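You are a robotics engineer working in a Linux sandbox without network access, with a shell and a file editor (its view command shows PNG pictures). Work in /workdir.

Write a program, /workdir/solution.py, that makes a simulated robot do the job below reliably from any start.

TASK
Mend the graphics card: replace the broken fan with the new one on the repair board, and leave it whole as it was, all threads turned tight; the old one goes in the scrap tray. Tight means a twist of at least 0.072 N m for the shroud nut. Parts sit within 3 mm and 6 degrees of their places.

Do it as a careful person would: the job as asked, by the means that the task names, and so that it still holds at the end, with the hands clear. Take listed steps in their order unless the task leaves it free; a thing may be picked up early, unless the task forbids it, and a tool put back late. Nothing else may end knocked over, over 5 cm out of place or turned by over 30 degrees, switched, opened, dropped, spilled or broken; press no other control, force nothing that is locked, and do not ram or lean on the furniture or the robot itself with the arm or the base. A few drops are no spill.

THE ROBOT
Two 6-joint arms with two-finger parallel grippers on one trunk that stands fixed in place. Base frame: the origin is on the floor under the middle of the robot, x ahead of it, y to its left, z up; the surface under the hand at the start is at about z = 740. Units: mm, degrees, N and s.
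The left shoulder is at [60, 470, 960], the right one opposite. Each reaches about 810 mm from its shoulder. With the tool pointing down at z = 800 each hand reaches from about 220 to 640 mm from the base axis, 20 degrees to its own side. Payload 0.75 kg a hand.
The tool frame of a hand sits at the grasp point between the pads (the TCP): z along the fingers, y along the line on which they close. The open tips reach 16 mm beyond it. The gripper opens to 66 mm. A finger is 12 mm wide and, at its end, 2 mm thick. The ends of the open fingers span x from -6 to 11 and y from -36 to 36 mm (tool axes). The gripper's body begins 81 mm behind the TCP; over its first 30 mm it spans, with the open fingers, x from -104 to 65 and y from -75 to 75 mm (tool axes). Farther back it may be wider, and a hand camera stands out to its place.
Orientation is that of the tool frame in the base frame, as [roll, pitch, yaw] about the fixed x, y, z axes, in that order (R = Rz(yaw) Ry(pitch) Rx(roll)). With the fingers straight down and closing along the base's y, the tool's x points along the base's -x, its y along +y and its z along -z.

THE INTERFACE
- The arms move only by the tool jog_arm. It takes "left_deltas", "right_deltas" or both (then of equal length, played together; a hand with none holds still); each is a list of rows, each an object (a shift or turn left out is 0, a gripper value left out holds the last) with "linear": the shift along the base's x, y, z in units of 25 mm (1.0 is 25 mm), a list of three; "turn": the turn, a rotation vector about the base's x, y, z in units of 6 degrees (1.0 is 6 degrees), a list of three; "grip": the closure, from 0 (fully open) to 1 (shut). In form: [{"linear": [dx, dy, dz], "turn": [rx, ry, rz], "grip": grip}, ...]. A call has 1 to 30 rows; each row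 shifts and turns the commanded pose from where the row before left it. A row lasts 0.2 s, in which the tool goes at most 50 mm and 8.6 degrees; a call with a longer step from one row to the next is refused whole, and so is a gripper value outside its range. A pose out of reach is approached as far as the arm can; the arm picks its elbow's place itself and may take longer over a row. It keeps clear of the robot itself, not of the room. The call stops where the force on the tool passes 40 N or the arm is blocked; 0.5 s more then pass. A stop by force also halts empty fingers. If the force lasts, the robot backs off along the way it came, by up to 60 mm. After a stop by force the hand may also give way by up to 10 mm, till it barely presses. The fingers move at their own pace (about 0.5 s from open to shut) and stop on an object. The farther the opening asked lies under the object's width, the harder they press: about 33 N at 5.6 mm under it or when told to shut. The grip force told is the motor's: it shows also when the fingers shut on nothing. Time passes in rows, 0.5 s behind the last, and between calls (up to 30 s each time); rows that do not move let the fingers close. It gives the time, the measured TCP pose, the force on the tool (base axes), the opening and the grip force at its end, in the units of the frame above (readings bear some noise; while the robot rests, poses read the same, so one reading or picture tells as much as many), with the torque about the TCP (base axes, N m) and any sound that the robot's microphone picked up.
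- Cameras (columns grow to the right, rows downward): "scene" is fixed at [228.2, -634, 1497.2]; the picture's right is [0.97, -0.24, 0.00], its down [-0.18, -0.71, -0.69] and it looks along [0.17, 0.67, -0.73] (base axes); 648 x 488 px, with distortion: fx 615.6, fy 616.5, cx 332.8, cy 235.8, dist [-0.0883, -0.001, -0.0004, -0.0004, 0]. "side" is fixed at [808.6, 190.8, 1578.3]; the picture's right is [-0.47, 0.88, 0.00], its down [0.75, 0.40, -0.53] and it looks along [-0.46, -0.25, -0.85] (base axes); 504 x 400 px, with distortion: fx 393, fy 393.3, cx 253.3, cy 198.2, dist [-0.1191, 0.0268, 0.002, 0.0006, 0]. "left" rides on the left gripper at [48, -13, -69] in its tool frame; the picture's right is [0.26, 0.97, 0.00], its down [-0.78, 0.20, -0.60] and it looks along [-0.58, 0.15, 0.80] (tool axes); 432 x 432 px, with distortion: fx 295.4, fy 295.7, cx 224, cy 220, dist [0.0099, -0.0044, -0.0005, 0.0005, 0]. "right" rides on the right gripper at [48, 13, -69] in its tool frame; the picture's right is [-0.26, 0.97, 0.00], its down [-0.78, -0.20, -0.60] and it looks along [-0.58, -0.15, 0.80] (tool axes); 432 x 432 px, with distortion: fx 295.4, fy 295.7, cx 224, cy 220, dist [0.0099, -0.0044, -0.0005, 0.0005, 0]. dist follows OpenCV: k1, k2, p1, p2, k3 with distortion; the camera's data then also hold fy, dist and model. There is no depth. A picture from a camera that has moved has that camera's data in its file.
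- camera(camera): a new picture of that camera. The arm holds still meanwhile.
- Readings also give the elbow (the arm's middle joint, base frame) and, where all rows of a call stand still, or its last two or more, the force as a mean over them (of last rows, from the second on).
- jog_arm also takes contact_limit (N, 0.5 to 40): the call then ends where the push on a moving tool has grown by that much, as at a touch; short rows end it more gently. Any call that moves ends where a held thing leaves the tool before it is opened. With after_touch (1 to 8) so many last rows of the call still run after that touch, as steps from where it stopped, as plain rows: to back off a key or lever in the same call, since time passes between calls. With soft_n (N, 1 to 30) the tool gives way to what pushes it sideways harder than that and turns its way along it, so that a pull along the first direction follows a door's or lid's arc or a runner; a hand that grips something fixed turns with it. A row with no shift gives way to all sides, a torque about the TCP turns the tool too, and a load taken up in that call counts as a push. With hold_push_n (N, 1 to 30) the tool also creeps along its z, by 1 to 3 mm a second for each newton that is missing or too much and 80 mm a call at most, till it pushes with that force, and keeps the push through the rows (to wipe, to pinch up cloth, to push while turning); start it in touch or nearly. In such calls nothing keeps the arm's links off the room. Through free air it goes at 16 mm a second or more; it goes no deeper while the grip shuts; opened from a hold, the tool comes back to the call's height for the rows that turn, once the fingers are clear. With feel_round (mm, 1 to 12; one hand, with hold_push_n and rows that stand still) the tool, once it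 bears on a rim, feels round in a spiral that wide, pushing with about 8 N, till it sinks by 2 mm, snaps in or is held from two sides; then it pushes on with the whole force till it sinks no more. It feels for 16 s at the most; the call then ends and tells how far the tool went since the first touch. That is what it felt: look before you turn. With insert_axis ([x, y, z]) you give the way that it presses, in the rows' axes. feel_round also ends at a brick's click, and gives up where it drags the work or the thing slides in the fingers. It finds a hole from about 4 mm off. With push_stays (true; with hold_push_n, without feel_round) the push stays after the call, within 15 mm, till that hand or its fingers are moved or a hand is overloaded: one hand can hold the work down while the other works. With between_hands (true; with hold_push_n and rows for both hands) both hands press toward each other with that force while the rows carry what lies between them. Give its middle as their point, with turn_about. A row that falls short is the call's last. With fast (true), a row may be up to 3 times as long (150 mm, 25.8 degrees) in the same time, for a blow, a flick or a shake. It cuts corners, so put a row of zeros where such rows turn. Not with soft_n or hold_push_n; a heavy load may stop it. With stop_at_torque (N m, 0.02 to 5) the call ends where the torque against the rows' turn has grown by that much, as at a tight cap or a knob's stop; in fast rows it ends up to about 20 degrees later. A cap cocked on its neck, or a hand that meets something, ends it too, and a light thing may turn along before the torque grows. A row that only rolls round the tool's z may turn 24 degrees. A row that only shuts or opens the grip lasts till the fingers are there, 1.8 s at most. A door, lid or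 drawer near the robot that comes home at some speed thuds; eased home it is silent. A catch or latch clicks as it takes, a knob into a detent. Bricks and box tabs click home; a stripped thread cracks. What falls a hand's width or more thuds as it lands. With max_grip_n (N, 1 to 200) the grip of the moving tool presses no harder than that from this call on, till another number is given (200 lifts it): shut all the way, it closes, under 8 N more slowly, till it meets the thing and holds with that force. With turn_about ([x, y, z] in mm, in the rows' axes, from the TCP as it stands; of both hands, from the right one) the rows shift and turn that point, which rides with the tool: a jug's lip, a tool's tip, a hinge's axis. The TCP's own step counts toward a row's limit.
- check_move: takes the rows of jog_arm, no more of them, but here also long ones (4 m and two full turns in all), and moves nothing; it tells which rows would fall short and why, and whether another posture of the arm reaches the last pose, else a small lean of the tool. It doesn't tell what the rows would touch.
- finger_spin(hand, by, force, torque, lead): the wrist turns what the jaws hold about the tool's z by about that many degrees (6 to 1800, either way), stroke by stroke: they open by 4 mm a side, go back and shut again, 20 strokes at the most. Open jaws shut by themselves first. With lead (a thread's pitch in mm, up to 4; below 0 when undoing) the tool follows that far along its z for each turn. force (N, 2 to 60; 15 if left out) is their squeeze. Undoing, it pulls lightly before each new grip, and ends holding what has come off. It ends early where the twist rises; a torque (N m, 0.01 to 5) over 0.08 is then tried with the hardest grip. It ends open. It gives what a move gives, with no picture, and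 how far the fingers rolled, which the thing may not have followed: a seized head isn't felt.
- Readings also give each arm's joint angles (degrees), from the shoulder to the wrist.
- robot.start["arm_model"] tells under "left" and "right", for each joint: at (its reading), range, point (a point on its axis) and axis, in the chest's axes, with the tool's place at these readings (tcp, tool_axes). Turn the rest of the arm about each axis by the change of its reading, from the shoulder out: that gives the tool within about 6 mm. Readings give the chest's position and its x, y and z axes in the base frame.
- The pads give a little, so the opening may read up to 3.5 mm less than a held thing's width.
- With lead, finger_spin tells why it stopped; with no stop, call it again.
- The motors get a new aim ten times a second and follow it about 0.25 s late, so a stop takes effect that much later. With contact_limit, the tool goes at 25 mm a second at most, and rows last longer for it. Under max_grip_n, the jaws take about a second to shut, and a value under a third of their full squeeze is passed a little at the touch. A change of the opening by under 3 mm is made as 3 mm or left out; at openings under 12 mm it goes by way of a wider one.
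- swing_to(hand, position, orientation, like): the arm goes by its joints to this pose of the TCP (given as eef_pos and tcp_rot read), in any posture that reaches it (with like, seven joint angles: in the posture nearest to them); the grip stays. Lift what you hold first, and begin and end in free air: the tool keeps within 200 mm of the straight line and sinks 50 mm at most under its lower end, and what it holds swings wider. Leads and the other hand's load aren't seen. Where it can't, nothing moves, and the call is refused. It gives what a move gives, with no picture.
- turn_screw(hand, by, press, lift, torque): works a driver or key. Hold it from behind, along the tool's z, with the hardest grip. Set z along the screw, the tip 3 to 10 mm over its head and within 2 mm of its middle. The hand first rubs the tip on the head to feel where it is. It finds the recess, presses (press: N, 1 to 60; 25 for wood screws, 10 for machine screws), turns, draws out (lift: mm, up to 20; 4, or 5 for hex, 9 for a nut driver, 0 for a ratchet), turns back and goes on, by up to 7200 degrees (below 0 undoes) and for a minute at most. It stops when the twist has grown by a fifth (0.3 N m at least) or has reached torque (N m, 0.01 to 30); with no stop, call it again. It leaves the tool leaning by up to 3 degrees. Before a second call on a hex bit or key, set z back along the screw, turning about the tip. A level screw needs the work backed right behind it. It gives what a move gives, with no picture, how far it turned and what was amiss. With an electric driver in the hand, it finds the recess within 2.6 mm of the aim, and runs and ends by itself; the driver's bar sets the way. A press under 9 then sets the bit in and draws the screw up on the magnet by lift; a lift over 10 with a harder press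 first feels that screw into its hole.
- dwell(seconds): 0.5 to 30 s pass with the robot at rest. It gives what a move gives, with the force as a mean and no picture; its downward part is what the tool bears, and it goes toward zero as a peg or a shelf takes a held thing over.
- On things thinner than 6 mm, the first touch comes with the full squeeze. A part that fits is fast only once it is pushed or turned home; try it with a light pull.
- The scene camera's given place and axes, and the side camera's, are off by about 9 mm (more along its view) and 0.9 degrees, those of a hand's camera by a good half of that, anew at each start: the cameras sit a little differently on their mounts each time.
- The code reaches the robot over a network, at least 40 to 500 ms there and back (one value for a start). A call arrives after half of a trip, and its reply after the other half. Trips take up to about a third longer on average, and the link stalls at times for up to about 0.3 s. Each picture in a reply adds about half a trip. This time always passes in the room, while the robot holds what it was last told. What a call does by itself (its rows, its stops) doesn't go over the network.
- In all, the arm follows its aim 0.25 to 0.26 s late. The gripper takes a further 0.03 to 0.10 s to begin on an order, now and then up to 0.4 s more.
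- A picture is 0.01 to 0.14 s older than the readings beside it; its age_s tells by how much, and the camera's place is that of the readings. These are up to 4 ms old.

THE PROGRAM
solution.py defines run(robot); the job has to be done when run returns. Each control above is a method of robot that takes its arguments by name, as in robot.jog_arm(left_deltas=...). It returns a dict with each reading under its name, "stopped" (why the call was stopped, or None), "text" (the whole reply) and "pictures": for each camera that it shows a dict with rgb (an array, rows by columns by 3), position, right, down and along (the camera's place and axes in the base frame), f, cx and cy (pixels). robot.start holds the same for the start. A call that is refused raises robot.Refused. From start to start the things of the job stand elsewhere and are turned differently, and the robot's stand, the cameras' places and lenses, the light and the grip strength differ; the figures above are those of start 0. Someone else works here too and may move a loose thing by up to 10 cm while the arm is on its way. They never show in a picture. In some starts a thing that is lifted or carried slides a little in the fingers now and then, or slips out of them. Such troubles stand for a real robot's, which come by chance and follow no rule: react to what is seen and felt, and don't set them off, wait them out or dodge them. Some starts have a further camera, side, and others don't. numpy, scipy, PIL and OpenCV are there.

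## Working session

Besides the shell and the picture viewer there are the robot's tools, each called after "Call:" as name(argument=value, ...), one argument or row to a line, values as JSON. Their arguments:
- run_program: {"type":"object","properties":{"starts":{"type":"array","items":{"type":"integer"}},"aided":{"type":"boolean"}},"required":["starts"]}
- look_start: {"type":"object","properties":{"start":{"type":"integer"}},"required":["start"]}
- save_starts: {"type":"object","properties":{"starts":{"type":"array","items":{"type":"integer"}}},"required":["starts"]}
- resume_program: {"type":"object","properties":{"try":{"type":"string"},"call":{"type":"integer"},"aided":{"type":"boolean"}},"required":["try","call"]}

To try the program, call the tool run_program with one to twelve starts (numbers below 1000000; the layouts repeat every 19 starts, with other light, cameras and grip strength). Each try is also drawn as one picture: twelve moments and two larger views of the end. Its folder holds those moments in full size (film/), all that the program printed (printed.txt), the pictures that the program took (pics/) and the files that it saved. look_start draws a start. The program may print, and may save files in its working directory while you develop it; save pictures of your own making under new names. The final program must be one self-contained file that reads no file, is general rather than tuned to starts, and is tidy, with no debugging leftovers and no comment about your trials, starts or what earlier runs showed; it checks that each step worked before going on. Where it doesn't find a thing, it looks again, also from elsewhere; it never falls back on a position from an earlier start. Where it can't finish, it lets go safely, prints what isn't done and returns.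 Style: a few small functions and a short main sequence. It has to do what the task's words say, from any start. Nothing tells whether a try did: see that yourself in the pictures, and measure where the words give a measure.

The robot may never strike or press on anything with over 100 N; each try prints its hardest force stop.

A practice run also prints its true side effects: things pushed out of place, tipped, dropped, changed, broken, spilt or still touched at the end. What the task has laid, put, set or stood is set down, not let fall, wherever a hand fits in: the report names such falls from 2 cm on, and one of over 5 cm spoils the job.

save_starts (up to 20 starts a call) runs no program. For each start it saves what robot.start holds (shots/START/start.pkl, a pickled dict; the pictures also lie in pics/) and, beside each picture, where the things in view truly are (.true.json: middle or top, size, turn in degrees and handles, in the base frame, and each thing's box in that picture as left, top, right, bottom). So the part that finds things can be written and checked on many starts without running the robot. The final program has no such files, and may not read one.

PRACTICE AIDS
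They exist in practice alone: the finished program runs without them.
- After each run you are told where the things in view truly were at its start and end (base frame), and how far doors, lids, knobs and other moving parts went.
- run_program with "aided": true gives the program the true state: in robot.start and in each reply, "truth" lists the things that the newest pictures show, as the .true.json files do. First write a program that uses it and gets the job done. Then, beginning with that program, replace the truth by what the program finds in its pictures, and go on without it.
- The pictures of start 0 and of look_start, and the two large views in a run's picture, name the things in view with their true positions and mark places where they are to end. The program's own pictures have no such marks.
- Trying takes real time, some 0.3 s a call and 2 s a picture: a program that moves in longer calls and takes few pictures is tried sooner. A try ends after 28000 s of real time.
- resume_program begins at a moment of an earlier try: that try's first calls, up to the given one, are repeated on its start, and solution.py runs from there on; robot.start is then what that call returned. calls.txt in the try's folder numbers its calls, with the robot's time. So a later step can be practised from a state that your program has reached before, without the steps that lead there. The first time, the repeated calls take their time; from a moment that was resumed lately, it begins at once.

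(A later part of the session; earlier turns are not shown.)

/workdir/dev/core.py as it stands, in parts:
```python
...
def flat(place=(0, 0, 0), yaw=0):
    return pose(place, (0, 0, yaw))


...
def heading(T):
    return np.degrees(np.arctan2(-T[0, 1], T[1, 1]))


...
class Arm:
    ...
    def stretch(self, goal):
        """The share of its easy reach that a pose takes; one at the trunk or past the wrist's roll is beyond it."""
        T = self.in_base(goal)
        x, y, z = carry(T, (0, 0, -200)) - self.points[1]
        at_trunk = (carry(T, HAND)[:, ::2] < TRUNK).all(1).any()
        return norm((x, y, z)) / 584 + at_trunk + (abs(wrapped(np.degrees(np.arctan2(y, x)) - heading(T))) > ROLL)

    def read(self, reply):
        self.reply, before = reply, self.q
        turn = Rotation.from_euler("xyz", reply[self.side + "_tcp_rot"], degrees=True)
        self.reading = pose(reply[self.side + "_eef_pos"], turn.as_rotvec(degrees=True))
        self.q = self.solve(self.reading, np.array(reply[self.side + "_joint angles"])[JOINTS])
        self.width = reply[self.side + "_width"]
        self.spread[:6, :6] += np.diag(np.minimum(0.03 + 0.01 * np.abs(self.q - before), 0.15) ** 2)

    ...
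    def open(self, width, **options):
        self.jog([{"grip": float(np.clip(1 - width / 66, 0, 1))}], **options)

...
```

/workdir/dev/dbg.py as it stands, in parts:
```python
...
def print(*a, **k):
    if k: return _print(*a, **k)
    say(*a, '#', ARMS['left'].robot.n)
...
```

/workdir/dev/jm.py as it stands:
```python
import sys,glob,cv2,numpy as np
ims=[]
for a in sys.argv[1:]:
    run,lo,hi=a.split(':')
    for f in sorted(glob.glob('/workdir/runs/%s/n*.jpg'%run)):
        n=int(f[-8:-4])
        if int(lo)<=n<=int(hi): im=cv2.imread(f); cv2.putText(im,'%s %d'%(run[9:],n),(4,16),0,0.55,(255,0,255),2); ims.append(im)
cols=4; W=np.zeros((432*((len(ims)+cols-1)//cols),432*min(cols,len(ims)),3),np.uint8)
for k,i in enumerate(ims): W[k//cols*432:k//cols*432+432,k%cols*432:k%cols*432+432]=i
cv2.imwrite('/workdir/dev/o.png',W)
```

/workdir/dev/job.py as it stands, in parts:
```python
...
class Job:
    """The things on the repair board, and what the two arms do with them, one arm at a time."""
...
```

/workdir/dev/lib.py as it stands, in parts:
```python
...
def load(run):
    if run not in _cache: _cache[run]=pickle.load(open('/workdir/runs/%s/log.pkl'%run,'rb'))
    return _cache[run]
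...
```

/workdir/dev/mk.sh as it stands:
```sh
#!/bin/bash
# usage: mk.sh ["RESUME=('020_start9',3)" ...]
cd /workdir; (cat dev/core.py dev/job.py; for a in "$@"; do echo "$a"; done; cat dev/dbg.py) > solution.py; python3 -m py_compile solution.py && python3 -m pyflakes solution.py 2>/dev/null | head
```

View /workdir/dev/o.png

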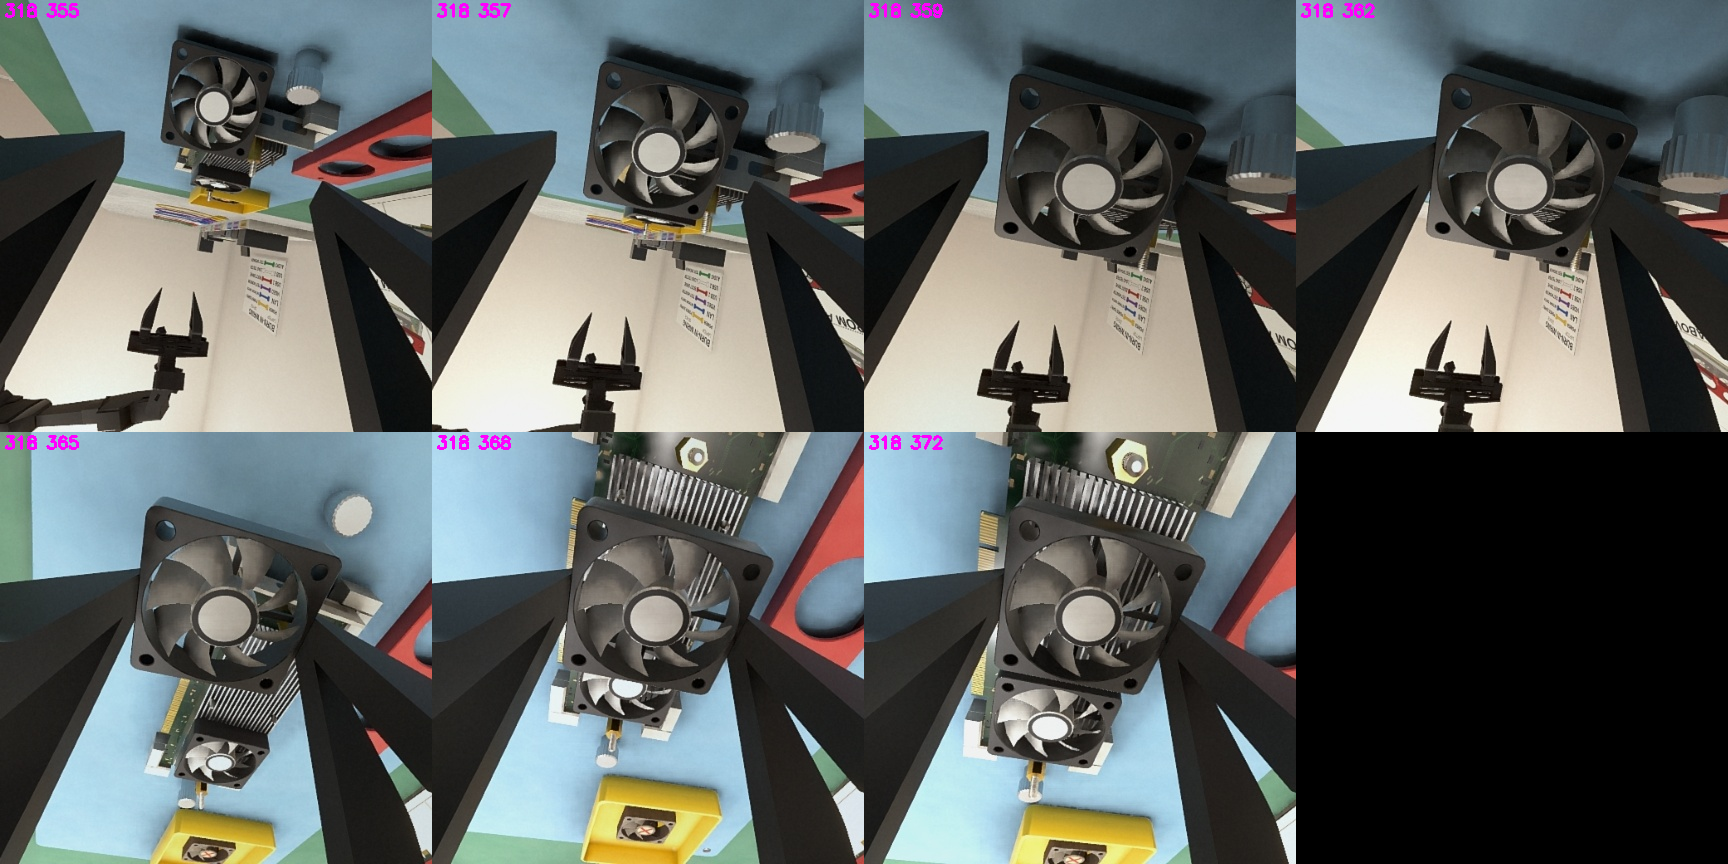

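```bash
cd /workdir && cp dev/core.py dev/core_v17.py && cp dev/job.py dev/job_v17.py && df -h /workdir | tail -1 && dev/mk.sh "DROP={'shroud':.1,'fan':.015}" "STOP=8"
```

```text
/dev/vda        252G  6.2G   75G   8% /
```

Call:
run_program(
  starts=[323,325,326,327,328,329,330,331,332,333,334,342],
  aided=true,
)

```text
start 323: the program ran to its end; ended at 644 s after 378 calls; force stops 0; side effects: none; picture: runs/068_start323/film.png
truly, at the start (base frame, mm): fan shroud middle [443.0, -28.0, 783.0], turned -90.0 degrees; fan middle [350.0, 172.0, 754.0], turned 0.0 degrees; fan middle [443.0, -59.0, 780.0], turned -90.0 degrees; shroud nut middle [443.0, 41.0, 799.0], turned -90.0 degrees; shroud nut middle [443.0, -97.0, 799.0], turned -90.0 degrees; broken fan middle [443.0, 3.0, 780.0], turned -90.0 degrees; scrap tray top [503.0, -263.0, 752.0], turned -90.0 degrees; scrap tray middle [503.0, -263.0, 760.0], turned -90.0 degrees; graphics card middle [439.0, -27.0, 777.0], turned -90.0 degrees; repair board middle [463.0, -28.0, 752.0], turned -90.0 degrees
truly, at the end (base frame, mm): fan shroud middle [402.0, -41.0, 773.0], turned -97.0 degrees; fan middle [350.0, 172.0, 754.0], turned 0.0 degrees; fan middle [444.0, -59.0, 780.0], turned -90.0 degrees; shroud nut middle [441.0, 97.0, 758.0], turned -176.0 degrees; shroud nut middle [443.0, -154.0, 758.0], turned -89.0 degrees; broken fan middle [444.0, 2.0, 780.0], turned -90.0 degrees; scrap tray top [503.0, -263.0, 752.0], turned -90.0 degrees; scrap tray middle [503.0, -263.0, 760.0], turned -90.0 degrees; graphics card middle [439.0, -27.0, 777.0], turned -90.0 degrees; repair board middle [463.0, -28.0, 752.0], turned -90.0 degrees; graphics card leaflet middle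 [744.0, 26.0, 873.0], turned -86.0 degrees; yellow plug middle [612.0, -727.0, 745.0], turned -90.0 degrees
DROPPED shroud at [-11.84   4.81  70.53] [(422, -24, 784, -90, 26)] # 287
dropped # 287
the right arm does not get to its aim # 310
the right arm does not get to its aim # 314
the right arm does not get to its aim # 318
the right arm does not get to its aim # 322
the right arm does not get to its aim # 326
the right arm does not get to its aim # 330
the right arm does not get to its aim # 334
not done: take off shroud # 334
the right arm does not get to its aim # 338
the right arm does not get to its aim # 342
the right arm does not get to its aim # 346
the right arm does not get to its aim # 350
the right arm does not get to its aim # 354
the right arm does not get to its aim # 358
the right arm does not get to its aim # 362
the right arm does not get to its aim # 366
not done: scrap broken fan # 366
not done: install new fan # 366
not done: install shroud # 366
not done: install left nut # 366
not done: install right nut # 366
not done: fasten right nut # 366
not done: fasten left nut # 366

start 325: the program ran to its end; ended at 564 s after 410 calls; force stops 0; side effects: none; picture: runs/068_start325/film.png
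truly, at the start (base frame, mm): fan shroud middle [343.0, -128.0, 783.0], turned -90.0 degrees; fan middle [296.0, 137.0, 754.0], turned -26.0 degrees; fan middle [343.0, -159.0, 780.0], turned -90.0 degrees; shroud nut middle [343.0, -59.0, 799.0], turned -90.0 degrees; shroud nut middle [343.0, -197.0, 799.0], turned -90.0 degrees; broken fan middle [343.0, -97.0, 780.0], turned -90.0 degrees; scrap tray top [403.0, -363.0, 752.0], turned -90.0 degrees; scrap tray middle [403.0, -363.0, 760.0], turned -90.0 degrees; graphics card middle [339.0, -127.0, 777.0], turned -90.0 degrees; repair board middle [363.0, -128.0, 752.0], turned -90.0 degrees; graphics card leaflet middle [658.0, -157.0, 873.0], turned -86.0 degrees
truly, at the end (base frame, mm): fan shroud middle [343.0, -129.0, 783.0], turned -90.0 degrees; fan middle [343.0, -97.0, 780.0], turned 0.0 degrees; fan middle [343.0, -160.0, 780.0], turned -90.0 degrees; shroud nut middle [345.0, -3.0, 758.0], turned -105.0 degrees; shroud nut middle [343.0, -254.0, 758.0], turned -99.0 degrees; broken fan middle [403.0, -363.0, 758.0], turned -90.0 degrees; scrap tray top [403.0, -363.0, 752.0], turned -90.0 degrees; graphics card middle [339.0, -127.0, 777.0], turned -90.0 degrees; repair board middle [363.0, -128.0, 752.0], turned -90.0 degrees; scrap tray middle [403.0, -363.0, 760.0], turned -90.0 degrees; graphics card leaflet middle [658.0, -157.0, 873.0], turned -86.0 degrees
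DROPPED shroud at [74.96  0.17 43.17] [(417, -129, 754, -90, 0)] # 263
dropped # 263
DROPPED new fan at [-31.41 170.93  37.65] [(313, 42, 754, -16, 0), (343, -160, 780, -90, 0)] # 327
dropped # 327

start 326: the program ran to its end; ended at 1606 s after 613 calls; force stops 0; side effects: none; picture: runs/068_start326/film.png
truly, at the start (base frame, mm): fan shroud middle [443.0, -28.0, 783.0], turned -90.0 degrees; fan middle [371.0, 229.0, 754.0], turned -86.0 degrees; fan middle [443.0, -59.0, 780.0], turned -90.0 degrees; shroud nut middle [443.0, 41.0, 799.0], turned -90.0 degrees; shroud nut middle [443.0, -97.0, 799.0], turned -90.0 degrees; broken fan middle [443.0, 3.0, 780.0], turned -90.0 degrees; scrap tray top [503.0, -263.0, 752.0], turned -90.0 degrees; graphics card middle [439.0, -27.0, 777.0], turned -90.0 degrees; scrap tray middle [503.0, -263.0, 760.0], turned -90.0 degrees; repair board middle [463.0, -28.0, 752.0], turned -90.0 degrees
truly, at the end (base frame, mm): fan shroud middle [348.0, -27.0, 754.0], turned -90.0 degrees; fan middle [428.0, 93.0, 764.0], turned 34.0 degrees; fan middle [442.0, -59.0, 780.0], turned -90.0 degrees; shroud nut middle [453.0, 80.0, 756.0], turned -151.0 degrees; shroud nut middle [440.0, -153.0, 758.0], turned -105.0 degrees; broken fan middle [505.0, -260.0, 758.0], turned -91.0 degrees; scrap tray top [503.0, -263.0, 752.0], turned -90.0 degrees; scrap tray middle [503.0, -263.0, 760.0], turned -90.0 degrees; graphics card middle [439.0, -27.0, 777.0], turned -90.0 degrees; repair board middle [463.0, -28.0, 752.0], turned -90.0 degrees; graphics card leaflet middle [798.0, -86.0, 873.0], turned -88.0 degrees
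the fingers took the broken fan too high, or too near what lies under it # 289
DROPPED new fan at [-21.84  92.14  59.24] [(428, 93, 764, 34, 159), (442, -59, 780, -90, 0)] # 349
dropped # 349
the new fan is nowhere to be seen # 384
the new fan is nowhere to be seen # 422
the new fan is nowhere to be seen # 461
the new fan is nowhere to be seen # 495
the new fan is nowhere to be seen # 530
the new fan is nowhere to be seen # 569
the new fan is nowhere to be seen # 610
not done: install new fan # 610
not done: install shroud # 613
not done: install left nut # 613
not done: install right nut # 613
not done: fasten right nut # 613
not done: fasten left nut # 613

start 327: the program ran to its end; ended at 828 s after 501 calls; force stops 0; side effects: none; picture: runs/068_start327/film.png
truly, at the start (base frame, mm): fan shroud middle [393.0, 72.0, 783.0], turned -90.0 degrees; fan middle [391.0, 295.0, 754.0], turned 53.0 degrees; fan middle [393.0, 41.0, 780.0], turned -90.0 degrees; shroud nut middle [393.0, 141.0, 799.0], turned -90.0 degrees; shroud nut middle [393.0, 3.0, 799.0], turned -90.0 degrees; broken fan middle [393.0, 103.0, 780.0], turned -90.0 degrees; scrap tray top [453.0, -163.0, 752.0], turned -90.0 degrees; graphics card middle [389.0, 73.0, 777.0], turned -90.0 degrees; repair board middle [413.0, 72.0, 752.0], turned -90.0 degrees; scrap tray middle [453.0, -163.0, 760.0], turned -90.0 degrees; graphics card leaflet middle [729.0, -24.0, 873.0], turned -79.0 degrees
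truly, at the end (base frame, mm): fan shroud middle [394.0, 73.0, 783.0], turned -90.0 degrees; fan middle [394.0, 103.0, 780.0], turned 90.0 degrees; fan middle [394.0, 42.0, 780.0], turned -90.0 degrees; shroud nut middle [392.0, 197.0, 758.0], turned 166.0 degrees; shroud nut middle [345.0, -54.0, 758.0], turned 170.0 degrees; broken fan middle [456.0, -161.0, 758.0], turned -90.0 degrees; scrap tray top [453.0, -163.0, 752.0], turned -90.0 degrees; graphics card middle [389.0, 73.0, 777.0], turned -90.0 degrees; repair board middle [413.0, 72.0, 752.0], turned -90.0 degrees; scrap tray middle [453.0, -163.0, 760.0], turned -90.0 degrees; graphics card leaflet middle [729.0, -24.0, 873.0], turned -79.0 degrees; yellow plug middle [562.0, -627.0, 745.0], turned -90.0 degrees
DROPPED shroud at [ 0.05  0.46 27.74] [(393, 72, 783, -90, 0)] # 264
dropped # 264
the fingers took the broken fan too high, or too near what lies under it # 353
the new fan is not where it was # 397
DROPPED new fan at [ 46.37 197.55  37.67] [(440, 270, 754, 58, 0), (393, 42, 780, -90, 0)] # 422
dropped # 422
DROPPED shroud at [ 0.13  0.83 39.9 ] [(394, 73, 783, -90, 0)] # 493
dropped # 493

start 328: the program ran to its end; ended at 657 s after 464 calls; force stops 0; side effects: none; picture: runs/068_start328/film.png
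truly, at the start (base frame, mm): fan shroud middle [393.0, 22.0, 783.0], turned -90.0 degrees; fan middle [391.0, 253.0, 754.0], turned 130.0 degrees; fan middle [393.0, -9.0, 780.0], turned -90.0 degrees; shroud nut middle [393.0, 91.0, 799.0], turned -90.0 degrees; shroud nut middle [393.0, -47.0, 799.0], turned -90.0 degrees; broken fan middle [393.0, 53.0, 780.0], turned -90.0 degrees; scrap tray top [453.0, -213.0, 752.0], turned -90.0 degrees; graphics card middle [389.0, 23.0, 777.0], turned -90.0 degrees; repair board middle [413.0, 22.0, 752.0], turned -90.0 degrees; scrap tray middle [453.0, -213.0, 760.0], turned -90.0 degrees
truly, at the end (base frame, mm): fan shroud middle [394.0, 22.0, 783.0], turned -90.0 degrees; fan middle [394.0, 52.0, 780.0], turned 90.0 degrees; fan middle [394.0, -10.0, 780.0], turned -90.0 degrees; shroud nut middle [393.0, 146.0, 758.0], turned 171.0 degrees; shroud nut middle [393.0, -105.0, 758.0], turned -107.0 degrees; broken fan middle [453.0, -223.0, 758.0], turned -90.0 degrees; scrap tray top [453.0, -213.0, 752.0], turned -90.0 degrees; graphics card middle [389.0, 23.0, 777.0], turned -90.0 degrees; repair board middle [413.0, 22.0, 752.0], turned -90.0 degrees; scrap tray middle [453.0, -213.0, 760.0], turned -90.0 degrees; graphics card leaflet middle [731.0, 58.0, 873.0], turned -75.0 degrees; yellow plug middle [562.0, -677.0, 745.0], turned -90.0 degrees
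DROPPED shroud at [12.89 11.82 69.19] [(420, 34, 781, -84, 31)] # 255
dropped # 255
DROPPED broken fan at [  57.9  -244.64   25.52] [(453, -223, 758, -90, 0)] # 322
dropped # 322
DROPPED new fan at [ -3.76 187.74  35.8 ] [(391, 209, 754, 121, 0), (394, -10, 780, -90, 0)] # 348
dropped # 348
DROPPED shroud at [ 84.7  111.24  40.96] [(478, 134, 754, -84, 0)] # 407
dropped # 407
the shroud is not where it was # 421

start 329: the program ran to its end; ended at 610 s after 400 calls; force stops 0; side effects: none; picture: runs/068_start329/film.png
truly, at the start (base frame, mm): fan shroud middle [393.0, -78.0, 783.0], turned -90.0 degrees; fan middle [419.0, 149.0, 754.0], turned 145.0 degrees; fan middle [393.0, -109.0, 780.0], turned -90.0 degrees; shroud nut middle [393.0, -9.0, 799.0], turned -90.0 degrees; shroud nut middle [393.0, -147.0, 799.0], turned -90.0 degrees; broken fan middle [393.0, -47.0, 780.0], turned -90.0 degrees; scrap tray top [453.0, -313.0, 752.0], turned -90.0 degrees; graphics card middle [389.0, -77.0, 777.0], turned -90.0 degrees; repair board middle [413.0, -78.0, 752.0], turned -90.0 degrees; scrap tray middle [453.0, -313.0, 760.0], turned -90.0 degrees; graphics card leaflet middle [730.0, 15.0, 873.0], turned -104.0 degrees
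truly, at the end (base frame, mm): fan shroud middle [393.0, -77.0, 783.0], turned -90.0 degrees; fan middle [393.0, -48.0, 780.0], turned -180.0 degrees; fan middle [393.0, -109.0, 780.0], turned -90.0 degrees; shroud nut middle [467.0, -59.0, 758.0], turned -106.0 degrees; shroud nut middle [393.0, -204.0, 758.0], turned -108.0 degrees; broken fan middle [454.0, -312.0, 758.0], turned -90.0 degrees; scrap tray top [453.0, -313.0, 752.0], turned -90.0 degrees; graphics card middle [389.0, -77.0, 777.0], turned -90.0 degrees; repair board middle [413.0, -78.0, 752.0], turned -90.0 degrees; scrap tray middle [453.0, -313.0, 760.0], turned -90.0 degrees; graphics card leaflet middle [730.0, 15.0, 873.0], turned -104.0 degrees
DROPPED shroud at [-91.97   6.63  41.11] [(301, -71, 754, -90, 0)] # 358
dropped # 358

start 330: the program ran to its end; ended at 736 s after 512 calls; force stops 0; side effects: none; picture: runs/068_start330/film.png
truly, at the start (base frame, mm): fan shroud middle [393.0, 72.0, 783.0], turned -90.0 degrees; fan middle [348.0, 295.0, 754.0], turned -71.0 degrees; fan middle [393.0, 41.0, 780.0], turned -90.0 degrees; shroud nut middle [393.0, 141.0, 799.0], turned -90.0 degrees; shroud nut middle [393.0, 3.0, 799.0], turned -90.0 degrees; broken fan middle [393.0, 103.0, 780.0], turned -90.0 degrees; scrap tray top [453.0, -163.0, 752.0], turned -90.0 degrees; graphics card middle [389.0, 73.0, 777.0], turned -90.0 degrees; scrap tray middle [453.0, -163.0, 760.0], turned -90.0 degrees; repair board middle [413.0, 72.0, 752.0], turned -90.0 degrees; graphics card leaflet middle [723.0, 119.0, 873.0], turned -78.0 degrees
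truly, at the end (base frame, mm): fan shroud middle [393.0, 72.0, 783.0], turned -91.0 degrees; fan middle [393.0, 104.0, 780.0], turned -90.0 degrees; fan middle [392.0, 41.0, 780.0], turned -90.0 degrees; shroud nut middle [393.0, 197.0, 758.0], turned 170.0 degrees; shroud nut middle [470.0, 49.0, 758.0], turned 180.0 degrees; broken fan middle [454.0, -160.0, 758.0], turned -90.0 degrees; scrap tray top [453.0, -163.0, 752.0], turned -90.0 degrees; graphics card middle [389.0, 73.0, 777.0], turned -90.0 degrees; repair board middle [413.0, 72.0, 752.0], turned -90.0 degrees; scrap tray middle [453.0, -163.0, 760.0], turned -90.0 degrees; graphics card leaflet middle [723.0, 119.0, 873.0], turned -78.0 degrees; yellow plug middle [562.0, -627.0, 745.0], turned -90.0 degrees
DROPPED shroud at [ 2.22  1.9  68.97] [(414, 74, 784, -90, 25)] # 256
dropped # 256
the new fan is not where it was # 365
DROPPED shroud at [41.25 39.1  69.08] [(432, 110, 773, -94, 44)] # 437
dropped # 437

start 331: the program ran to its end; ended at 772 s after 480 calls; force stops 0; side effects: none; picture: runs/068_start331/film.png
truly, at the start (base frame, mm): fan shroud middle [343.0, -128.0, 783.0], turned -90.0 degrees; fan middle [292.0, 160.0, 754.0], turned -15.0 degrees; fan middle [343.0, -159.0, 780.0], turned -90.0 degrees; shroud nut middle [343.0, -59.0, 799.0], turned -90.0 degrees; shroud nut middle [343.0, -197.0, 799.0], turned -90.0 degrees; broken fan middle [343.0, -97.0, 780.0], turned -90.0 degrees; scrap tray top [403.0, -363.0, 752.0], turned -90.0 degrees; graphics card middle [339.0, -127.0, 777.0], turned -90.0 degrees; scrap tray middle [403.0, -363.0, 760.0], turned -90.0 degrees; repair board middle [363.0, -128.0, 752.0], turned -90.0 degrees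; graphics card leaflet middle [683.0, -17.0, 873.0], turned -90.0 degrees
truly, at the end (base frame, mm): fan shroud middle [344.0, -128.0, 783.0], turned -90.0 degrees; fan middle [344.0, -97.0, 780.0], turned 0.0 degrees; fan middle [343.0, -160.0, 780.0], turned -90.0 degrees; shroud nut middle [343.0, -3.0, 758.0], turned -107.0 degrees; shroud nut middle [342.0, -254.0, 758.0], turned -98.0 degrees; broken fan middle [406.0, -363.0, 758.0], turned -180.0 degrees; scrap tray top [404.0, -364.0, 752.0], turned -90.0 degrees; graphics card middle [339.0, -127.0, 777.0], turned -90.0 degrees; repair board middle [363.0, -128.0, 752.0], turned -90.0 degrees; scrap tray middle [404.0, -364.0, 760.0], turned -90.0 degrees; graphics card leaflet middle [683.0, -17.0, 873.0], turned -90.0 degrees
DROPPED shroud at [-0.33 -0.97 36.21] [(343, -128, 783, -90, 0)] # 258
dropped # 258
DROPPED broken fan at [  32.85 -113.11   65.63] [(375, -247, 762, -89, 19)] # 316
dropped # 316
DROPPED new fan at [-32.89 209.55  36.38] [(311, 80, 754, -10, 0), (343, -159, 780, -90, 0)] # 401
dropped # 401

start 332: the program ran to its end; ended at 620 s after 398 calls; force stops 0; side effects: none; picture: runs/068_start332/film.png
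truly, at the start (base frame, mm): fan shroud middle [343.0, 22.0, 783.0], turned -90.0 degrees; fan middle [365.0, 238.0, 754.0], turned -73.0 degrees; fan middle [343.0, -9.0, 780.0], turned -90.0 degrees; shroud nut middle [343.0, 91.0, 799.0], turned -90.0 degrees; shroud nut middle [343.0, -47.0, 799.0], turned -90.0 degrees; broken fan middle [343.0, 53.0, 780.0], turned -90.0 degrees; scrap tray top [403.0, -213.0, 752.0], turned -90.0 degrees; scrap tray middle [403.0, -213.0, 760.0], turned -90.0 degrees; graphics card middle [339.0, 23.0, 777.0], turned -90.0 degrees; repair board middle [363.0, 22.0, 752.0], turned -90.0 degrees; graphics card leaflet middle [687.0, 28.0, 873.0], turned -81.0 degrees
truly, at the end (base frame, mm): fan shroud middle [344.0, 21.0, 783.0], turned -90.0 degrees; fan middle [344.0, 53.0, 780.0], turned -90.0 degrees; fan middle [343.0, -9.0, 780.0], turned -90.0 degrees; shroud nut middle [348.0, 148.0, 758.0], turned -175.0 degrees; shroud nut middle [344.0, -103.0, 758.0], turned -107.0 degrees; broken fan middle [405.0, -211.0, 758.0], turned -90.0 degrees; scrap tray top [403.0, -213.0, 752.0], turned -90.0 degrees; graphics card middle [339.0, 23.0, 777.0], turned -90.0 degrees; repair board middle [363.0, 22.0, 752.0], turned -90.0 degrees; scrap tray middle [403.0, -213.0, 760.0], turned -90.0 degrees; graphics card leaflet middle [687.0, 28.0, 873.0], turned -81.0 degrees
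DROPPED broken fan at [  29.73 -107.16   65.51] [(376, -88, 770, -95, 29)] # 284
dropped # 284

start 333: the program ran to its end; ended at 715 s after 522 calls; force stops 0; side effects: none; picture: runs/068_start333/film.png
truly, at the start (base frame, mm): fan shroud middle [393.0, 22.0, 783.0], turned -90.0 degrees; fan middle [453.0, 255.0, 754.0], turned -89.0 degrees; fan middle [393.0, -9.0, 780.0], turned -90.0 degrees; shroud nut middle [393.0, 91.0, 799.0], turned -90.0 degrees; shroud nut middle [393.0, -47.0, 799.0], turned -90.0 degrees; broken fan middle [393.0, 53.0, 780.0], turned -90.0 degrees; scrap tray top [453.0, -213.0, 752.0], turned -90.0 degrees; graphics card middle [389.0, 23.0, 777.0], turned -90.0 degrees; repair board middle [413.0, 22.0, 752.0], turned -90.0 degrees; scrap tray middle [453.0, -213.0, 760.0], turned -90.0 degrees
truly, at the end (base frame, mm): fan shroud middle [394.0, 21.0, 783.0], turned 90.0 degrees; fan middle [394.0, 52.0, 780.0], turned -90.0 degrees; fan middle [394.0, -9.0, 780.0], turned -90.0 degrees; shroud nut middle [392.0, 148.0, 758.0], turned 180.0 degrees; shroud nut middle [391.0, -104.0, 758.0], turned -105.0 degrees; broken fan middle [453.0, -211.0, 758.0], turned -90.0 degrees; scrap tray top [453.0, -213.0, 752.0], turned -90.0 degrees; graphics card middle [389.0, 23.0, 777.0], turned -90.0 degrees; repair board middle [413.0, 22.0, 752.0], turned -90.0 degrees; scrap tray middle [453.0, -213.0, 760.0], turned -90.0 degrees; graphics card leaflet middle [739.0, -71.0, 873.0], turned -90.0 degrees; yellow plug middle [562.0, -677.0, 745.0], turned -90.0 degrees
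DROPPED shroud at [36.42 25.72 73.64] [(491, 47, 754, -90, 180)] # 264
dropped # 264
DROPPED shroud at [-22.96  25.81  64.25] [(360, 49, 773, 89, 44)] # 444
dropped # 444

start 334: the program ran to its end; ended at 592 s after 390 calls; force stops 0; side effects: none; picture: runs/068_start334/film.png
truly, at the start (base frame, mm): fan shroud middle [293.0, -28.0, 783.0], turned -90.0 degrees; fan middle [336.0, 174.0, 754.0], turned -84.0 degrees; fan middle [293.0, -59.0, 780.0], turned -90.0 degrees; shroud nut middle [293.0, 41.0, 799.0], turned -90.0 degrees; shroud nut middle [293.0, -97.0, 799.0], turned -90.0 degrees; broken fan middle [293.0, 3.0, 780.0], turned -90.0 degrees; scrap tray top [353.0, -263.0, 752.0], turned -90.0 degrees; scrap tray middle [353.0, -263.0, 760.0], turned -90.0 degrees; graphics card middle [289.0, -27.0, 777.0], turned -90.0 degrees; repair board middle [313.0, -28.0, 752.0], turned -90.0 degrees; graphics card leaflet middle [613.0, -99.0, 873.0], turned -85.0 degrees
truly, at the end (base frame, mm): fan shroud middle [294.0, -27.0, 783.0], turned -90.0 degrees; fan middle [293.0, 3.0, 780.0], turned -90.0 degrees; fan middle [293.0, -59.0, 780.0], turned -90.0 degrees; shroud nut middle [367.0, 44.0, 758.0], turned -171.0 degrees; shroud nut middle [368.0, -98.0, 758.0], turned -105.0 degrees; broken fan middle [355.0, -262.0, 758.0], turned -90.0 degrees; scrap tray top [353.0, -263.0, 752.0], turned -90.0 degrees; graphics card middle [289.0, -27.0, 777.0], turned -90.0 degrees; repair board middle [313.0, -28.0, 752.0], turned -90.0 degrees; scrap tray middle [353.0, -263.0, 760.0], turned -90.0 degrees; graphics card leaflet middle [613.0, -99.0, 873.0], turned -85.0 degrees
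DROPPED shroud at [113.65  -8.51  42.38] [(407, -35, 754, -90, 0)] # 259
dropped # 259
DROPPED shroud at [114.23  -9.36  23.79] [(407, -35, 754, -90, 0)] # 349
dropped # 349

start 342: the program ran to its end; ended at 584 s after 402 calls; force stops 0; side effects: none; picture: runs/068_start342/film.png
truly, at the start (base frame, mm): fan shroud middle [443.0, -28.0, 783.0], turned -90.0 degrees; fan middle [350.0, 172.0, 754.0], turned 0.0 degrees; fan middle [443.0, -59.0, 780.0], turned -90.0 degrees; shroud nut middle [443.0, 41.0, 799.0], turned -90.0 degrees; shroud nut middle [443.0, -97.0, 799.0], turned -90.0 degrees; broken fan middle [443.0, 3.0, 780.0], turned -90.0 degrees; scrap tray top [503.0, -263.0, 752.0], turned -90.0 degrees; scrap tray middle [503.0, -263.0, 760.0], turned -90.0 degrees; graphics card middle [439.0, -27.0, 777.0], turned -90.0 degrees; repair board middle [463.0, -28.0, 752.0], turned -90.0 degrees
truly, at the end (base frame, mm): fan shroud middle [444.0, -27.0, 783.0], turned -90.0 degrees; fan middle [444.0, 3.0, 780.0], turned 0.0 degrees; fan middle [443.0, -58.0, 780.0], turned -90.0 degrees; shroud nut middle [441.0, 98.0, 758.0], turned -176.0 degrees; shroud nut middle [442.0, -152.0, 758.0], turned -84.0 degrees; broken fan middle [504.0, -261.0, 758.0], turned -90.0 degrees; scrap tray top [503.0, -263.0, 752.0], turned -90.0 degrees; graphics card middle [439.0, -27.0, 777.0], turned -90.0 degrees; repair board middle [463.0, -28.0, 752.0], turned -90.0 degrees; scrap tray middle [503.0, -263.0, 760.0], turned -90.0 degrees; graphics card leaflet middle [744.0, 26.0, 873.0], turned -86.0 degrees
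DROPPED shroud at [-68.85   0.08  60.33] [(371, -30, 762, -88, 16)] # 258
dropped # 258
```

```bash
cd /workdir && awk '/DROPPED shroud/{f=1} f' runs/068_start323/log.txt | cut -c1-260 | head -40; python3 dev/jm.py 068_start323:288:312 068_start326:350:357
```

```text
DROPPED shroud at [-11.84   4.81  70.53] [(422, -24, 784, -90, 26)] # 287
  HELD [-48.64 -12.99  89.36] (4, 25)
dropped # 287
  refit leaning shroud # 293 1.00 by [-5.52 -7.86 11.68  9.17  0.25  0.2 ] at [-17.29   4.46  30.08] [(422, -24, 784, -90, 26)]
  refit leaning shroud # 293 1.00 by [ 0.22  9.29 -9.4   8.5   0.57  0.41] at [-17.22   4.2   30.97] [(422, -24, 784, -90, 26)]
  refit leaning shroud # 295 1.00 by [-1.05 -0.18  1.06 -1.1   0.38  0.13] at [-17.59   3.41  31.11] [(422, -24, 784, -90, 26)]
  locate right # 298 False 158 0.43 7 jump [0. 0. 0. 0. 0. 0.]
  refit leaning shroud # 298 0.97 by [ 0.57  0.83 -0.61  0.21 -0.21  0.09] at [-18.05   3.98  30.19] [(422, -24, 784, -90, 26)]
  locate right # 300 False 129 0.49 7 jump [0. 0. 0. 0. 0. 0.]
  refit leaning shroud # 300 0.91 by [ 0.42  0.03  0.52 -0.12  0.06 -0.05] at [-18.32   4.4   30.64] [(422, -24, 784, -90, 26)]
  locate right # 302 False 112 0.49 7 jump [0. 0. 0. 0. 0. 0.]
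  refit leaning shroud # 302 0.88 by [ 0.13  0.12 -0.06 -0.25  0.1   0.03] at [-18.39   4.53  30.53] [(422, -24, 784, -90, 26)]
  held  leaning shroud # 305 0.84 by [-0.08  0.06 -0.49  0.16 -0.39  0.04] [(422, -23, 784, -90, 25)]
  tips leaning shroud 8.2 sank [ 0.42  1.89 -0.37]
  spot leaning shroud [-95. -15.]
  HELD [-8.96  6.14 91.95] (3, 6) [ 14.3   18.3  -60.09] [ 18.56  17.44 -61.92] [ 21.36  22.91 -33.16] [ 18.92  22.7  -31.98]
the right arm does not get to its aim # 310
  spot leaning shroud [-95. -15.]
  HELD [-25.75 -15.    91.93] (3, 6) [  5.89   5.83 -32.27] [  4.58   8.13 -34.99] [  8.96   7.75 -23.93] [  9.     8.4  -38.53]
the right arm does not get to its aim # 314
  spot leaning shroud [-90. -20.]
  HELD [-33.9  -22.73  91.93] (3, 6) [ -4.27  -3.91 -51.77] [  1.7    0.01 -18.25] [ -0.11  -0.06 -27.13] [  0.48   1.22 -23.38]
the right arm does not get to its aim # 318
  spot leaning shroud [-90. -15.]
  HELD [-33.9  -23.51  91.93] (3, 6) [ -3.22  -3.67 -43.85] [ -4.01  -5.63 -59.34] [ -1.32  -4.69 -55.44] [  0.51  -1.13 -35.99]
the right arm does not get to its aim # 322
  spot leaning shroud [ -65. -200.]
  HELD [-33.59 -21.57  91.93] (3, 6) [ -3.57  -3.17 -38.07] [ -5.67  -4.51 -58.44] [ -1.2   -3.24 -56.94] [  1.8    0.29 -23.56]
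the right arm does not get to its aim # 326
  spot leaning shroud [ -65. -200.]
  HELD [-35.02 -21.35  91.93] (3, 6) [ -4.62  -3.36 -26.44] [ -5.55  -5.74 -37.8 ] [ -2.75  -3.13 -28.74] [ -3.93  -3.86 -42.04]
the right arm does not get to its aim # 330
  spot leaning shroud [ -70. -200.]
  HELD [-29.89 -16.5   91.93] (3, 6) [ -1.9   -1.07 -44.76] [  0.73   2.29 -30.24] [  1.55   0.44 -32.77] [  3.28   4.58 -24.09]
the right arm does not get to its aim # 334
not done: take off shroud # 334
STEP 5 recover # 334 t 552.7 cpu 89
  spot leaning shroud [ -70. -200.]
  HELD [-32.56 -20.67  91.93] (3, 6) [ -5.37  -4.5  -41.32] [ -4.06  -3.92 -45.35] [ -2.11  -2.81 -42.23] [ -0.48  -3.18 -43.19]
the right arm does not get to its aim # 338
```

View /workdir/dev/o.png

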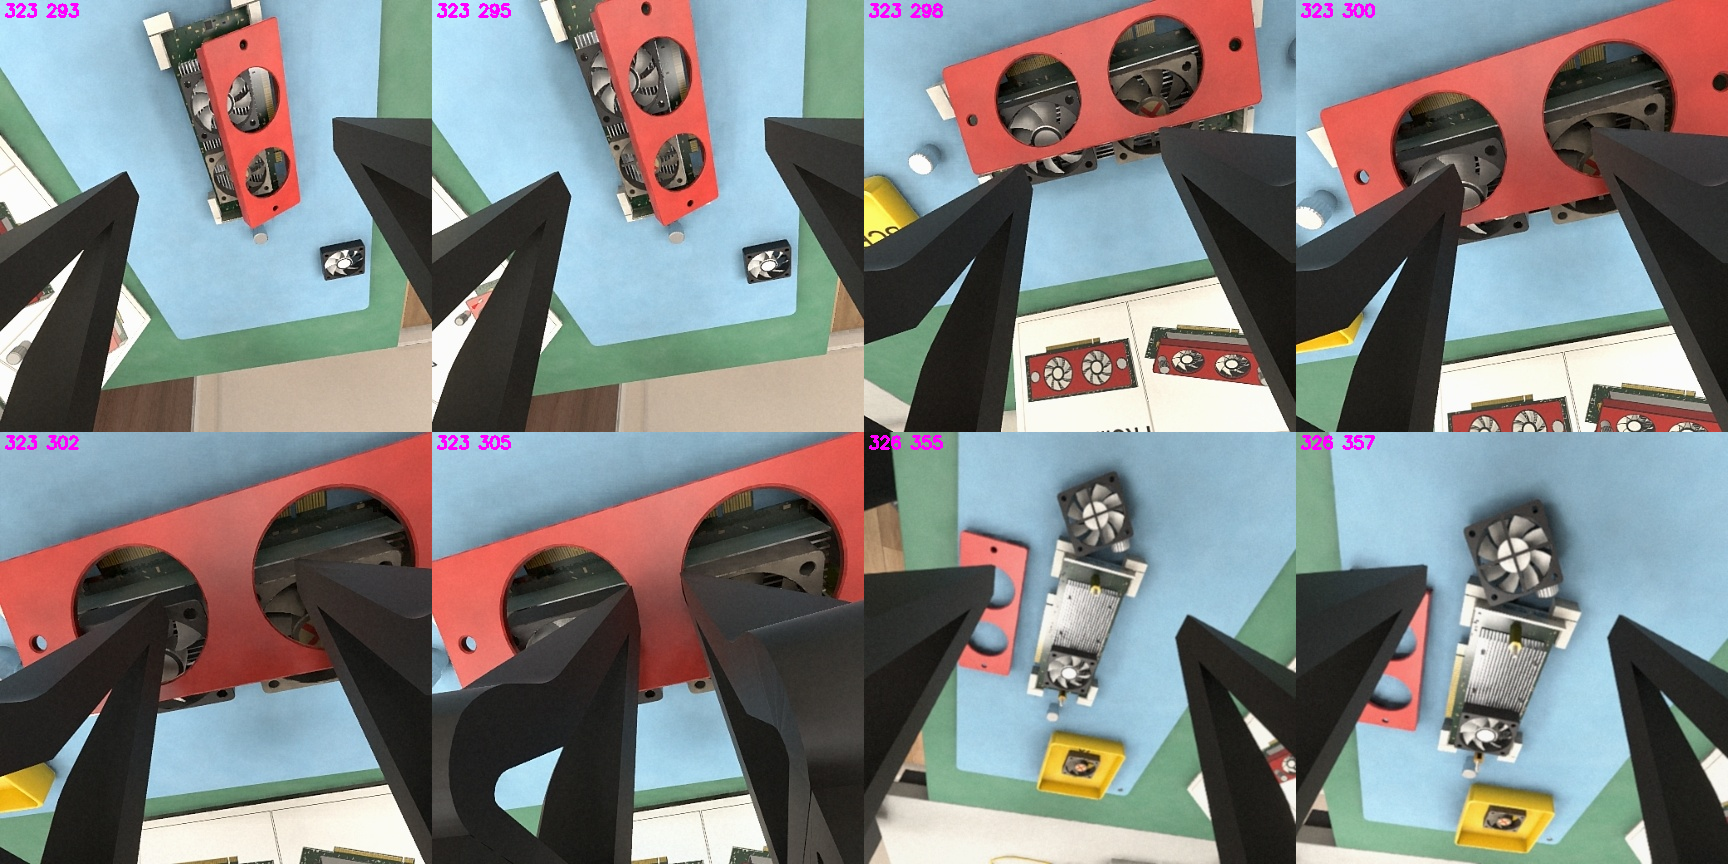

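```bash
cd /workdir && cat > dev/t90.py <<'E'
import glob,re,collections
c=collections.Counter(); steps=collections.Counter(); seen=set()
for f in sorted(glob.glob('/workdir/runs/0*/log.txt')):
    run=f.split('/')[-2]
    if int(run[:3])<25: continue
    step=None
    for l in open(f):
        if l.startswith('STEP'):
            step=' '.join(l.split('#')[0].split()[2:]); steps[step]+=1
        if ('left the tool' in l or 'left the fingers' in l) and not l.startswith('  #'):
            if (run[4:],step) not in seen:
                seen.add((run[4:],step)); c[step]+=1; print(run,step,l.strip()[:60])
print(c); print(steps)
E
python3 dev/t90.py | cut -c1-420
cat > dev/t91.py <<'E'
exec(open('/workdir/dev/lib.py').read()); exec(open('/workdir/dev/job.py').read())
class R:
    class Refused(Exception): pass
n,start,arms,side,things=pickle.load(open('/workdir/runs/068_start323/snap.pkl','rb'))[5]
r=R(); r.start=start; job=Job(r); A=job.arms[1]; A.__dict__.update(arms['right'])
T=things['leaning shroud'][0]
print('stretch at grip',A.stretch(T@inv(A.grasp)),'levelled',A.stretch(flat((*T[:2,3],70),heading(T))@inv(A.grasp)))
E
python3 dev/t91.py
```

```text
036_start117 T right nut the right nut left the fingers # 680
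046_start251 install new fan the new fan left the fingers # 365
064_start316 install shroud stopped in row 1 (left hand): the held thing left the tool; 
064_start321 take_off shroud stopped in row 2 (left hand): the held thing left the tool; 
Counter({'T right nut': 1, 'install new fan': 1, 'install shroud': 1, 'take_off shroud': 1})
Counter({'prepare': 186, 'survey': 186, 'take_off left nut': 186, 'take_off right nut': 186, 'take_off shroud': 175, 'withdraw': 167, 'install new fan': 162, 'scrap broken fan': 160, 'install shroud': 157, 'fasten right nut': 141, 'fasten left nut': 136, 'install right nut': 49, 'install left nut': 48, 'recover': 31, 'T right nut': 24, 'T left nut': 23, 'A right nut': 8, 'A left nut': 5, 'B left nut': 4, 'B right nut
stretch at grip 0.9889124915273483 levelled 1.1085146764520197
```

```bash
cd /workdir && grep -l "left the tool\|left the fingers" runs/*/printed.txt | while read f; do echo "$f: $(grep -h 'left the tool\|left the fingers' $f | cut -c1-70 | head -2 | tr '\n' '|')"; done; for s in 404 408 410; do echo == $s; cut -c1-120 runs/051_start$s/printed.txt; done; ls runs | cut -c1-3 | uniq -c | tr '\n' ' '
```

```text
runs/036_start117/printed.txt: the right nut left the fingers # 680|
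runs/046_start251/printed.txt: the new fan left the fingers # 365|
runs/053_start404/printed.txt: ['time: 561.3', 'left_eef_pos: [464.1, 108.0, 828.5]', 'left_tcp_rot: |
runs/054_start408/printed.txt: ['time: 394.9', 'left_eef_pos: [438.8, 29.6, 802.9]', 'left_tcp_rot: [|
runs/055_start410/printed.txt: ['time: 515.8', 'left_eef_pos: [310.6, 325.6, 949.4]', 'left_tcp_rot: |
runs/064_start316/printed.txt: stopped in row 1 (left hand): the held thing left the tool; the comman|
runs/064_start321/printed.txt: stopped in row 2 (left hand): the held thing left the tool; the comman|
== 404
the shroud is not where it was
the left arm was held up
== 408
the left arm was held up
== 410
the right arm was held up
the left arm was held up
the left nut is not where it was
      1 002       1 003       1 004       1 005       1 006       1 007       1 008       1 009       1 010       1 011       1 012       1 013       1 014       1 015       1 016       1 017       1 018       1 019       1 020       4 021      12 022       1 023       1 024       1 025       1 026       1 027       1 028       1 029       1 030       1 031       1 032      12 033       8 034       1 035       8 036      12 037      12 038      12 039      12 040       1 041       1 042      12 043      12 044      12 045       1 046      12 047       1 048      12 049      12 050      12 051       4 052       1 053       1 054       1 055       1 056      12 057       1 058       1 059       1 060      12 061       1 062       1 063      10 064       1 065       1 066       1 067      12 068 
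```

```bash
cd /workdir && cat > dev/t90.py <<'E'
import glob,re,collections
c=collections.Counter(); seen=set()
for f in sorted(glob.glob('/workdir/runs/0*/log.txt')):
    run=f.split('/')[-2]
    step=None
    for l in open(f):
        if l.startswith('STEP'): step=' '.join(l.split('#')[0].split()[2:])
        if ('held thing' in l or 'left the fingers' in l or 'held up' in l):
            if (run[4:],step) not in seen:
                seen.add((run[4:],step)); c[step]+=1; print(run,step,l.strip()[:100])
print(c)
E
python3 dev/t90.py | cut -c1-300 | tail -32
```

```text
021_start2 tighten right nut # 565 jog_arm {'stop_at_torque': 0.08} ['stopped in row 15 (right hand): the held thing left the too
025_start11 fasten right nut the right arm was held up # 506
025_start11 withdraw the right arm was held up # 555
033_start100 fasten left nut the left arm was held up # 373
033_start114 fasten left nut the left arm was held up # 437
033_start117 take_off left nut the left arm was held up # 48
033_start117 fasten left nut the left arm was held up # 495
033_start118 install shroud # 372 jog_arm {} ['stopped in row 6 (left hand): the held thing left the tool; the commanded pose is
034_start100 A right nut the right arm was held up # 305
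034_start11 B right nut the right arm was held up # 633
034_start110 A left nut the left arm was held up # 402
034_start114 B right nut the right arm was held up # 494
034_start115 B left nut the left arm was held up # 440
034_start115 B right nut the left arm was held up # 545
034_start116 A right nut the right arm was held up # 322
034_start118 A right nut the left arm was held up # 318
036_start100 T left nut # 698 jog_arm {} ['stopped in row 4 (left hand): the held thing left the tool; the commanded pose is
036_start11 T left nut # 481 jog_arm {} ['stopped in row 5 (left hand): the held thing left the tool; the commanded pose is
036_start11 T right nut # 595 jog_arm {} ['stopped in row 3 (right hand): the held thing left the tool; the commanded pose i
036_start117 T right nut # 543 jog_arm {} ['stopped in row 5 (right hand): the held thing left the tool; the commanded pose i
038_start206 install shroud # 340 jog_arm {} ['stopped in row 7 (right hand): the held thing left the tool; the commanded pose i
045_start251 install new fan # 353 jog_arm {} ['stopped in row 5 (left hand): the held thing left the tool; the commanded pose is
045_start252 install shroud the left arm was held up # 372
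047_start261 fasten right nut the left arm was held up # 709
047_start262 install new fan the left arm was held up # 410
047_start262 recover the left arm was held up # 430
047_start262 withdraw the left arm was held up # 459
049_start251 take_off shroud # 247 jog_arm {} ['stopped in row 7 (left hand): the held thing left the tool; the commanded pose is
052_start410 install shroud the right arm was held up # 372
064_start316 install shroud # 381 jog_arm {} ['stopped in row 1 (left hand): the held thing left the tool; the commanded pose is
064_start321 take_off shroud # 257 jog_arm {} ['stopped in row 2 (left hand): the held thing left the tool; the commanded pose is
Counter({'install shroud': 5, 'fasten left nut': 3, 'A right nut': 3, 'B right nut': 3, 'tighten left nut': 2, 'fasten right nut': 2, 'withdraw': 2, 'T left nut': 2, 'T right nut': 2, 'install new fan': 2, 'take_off shroud': 2, 'tighten right nut': 1, 'take_off left nut': 1, 'A left nut': 1, 'B left
```

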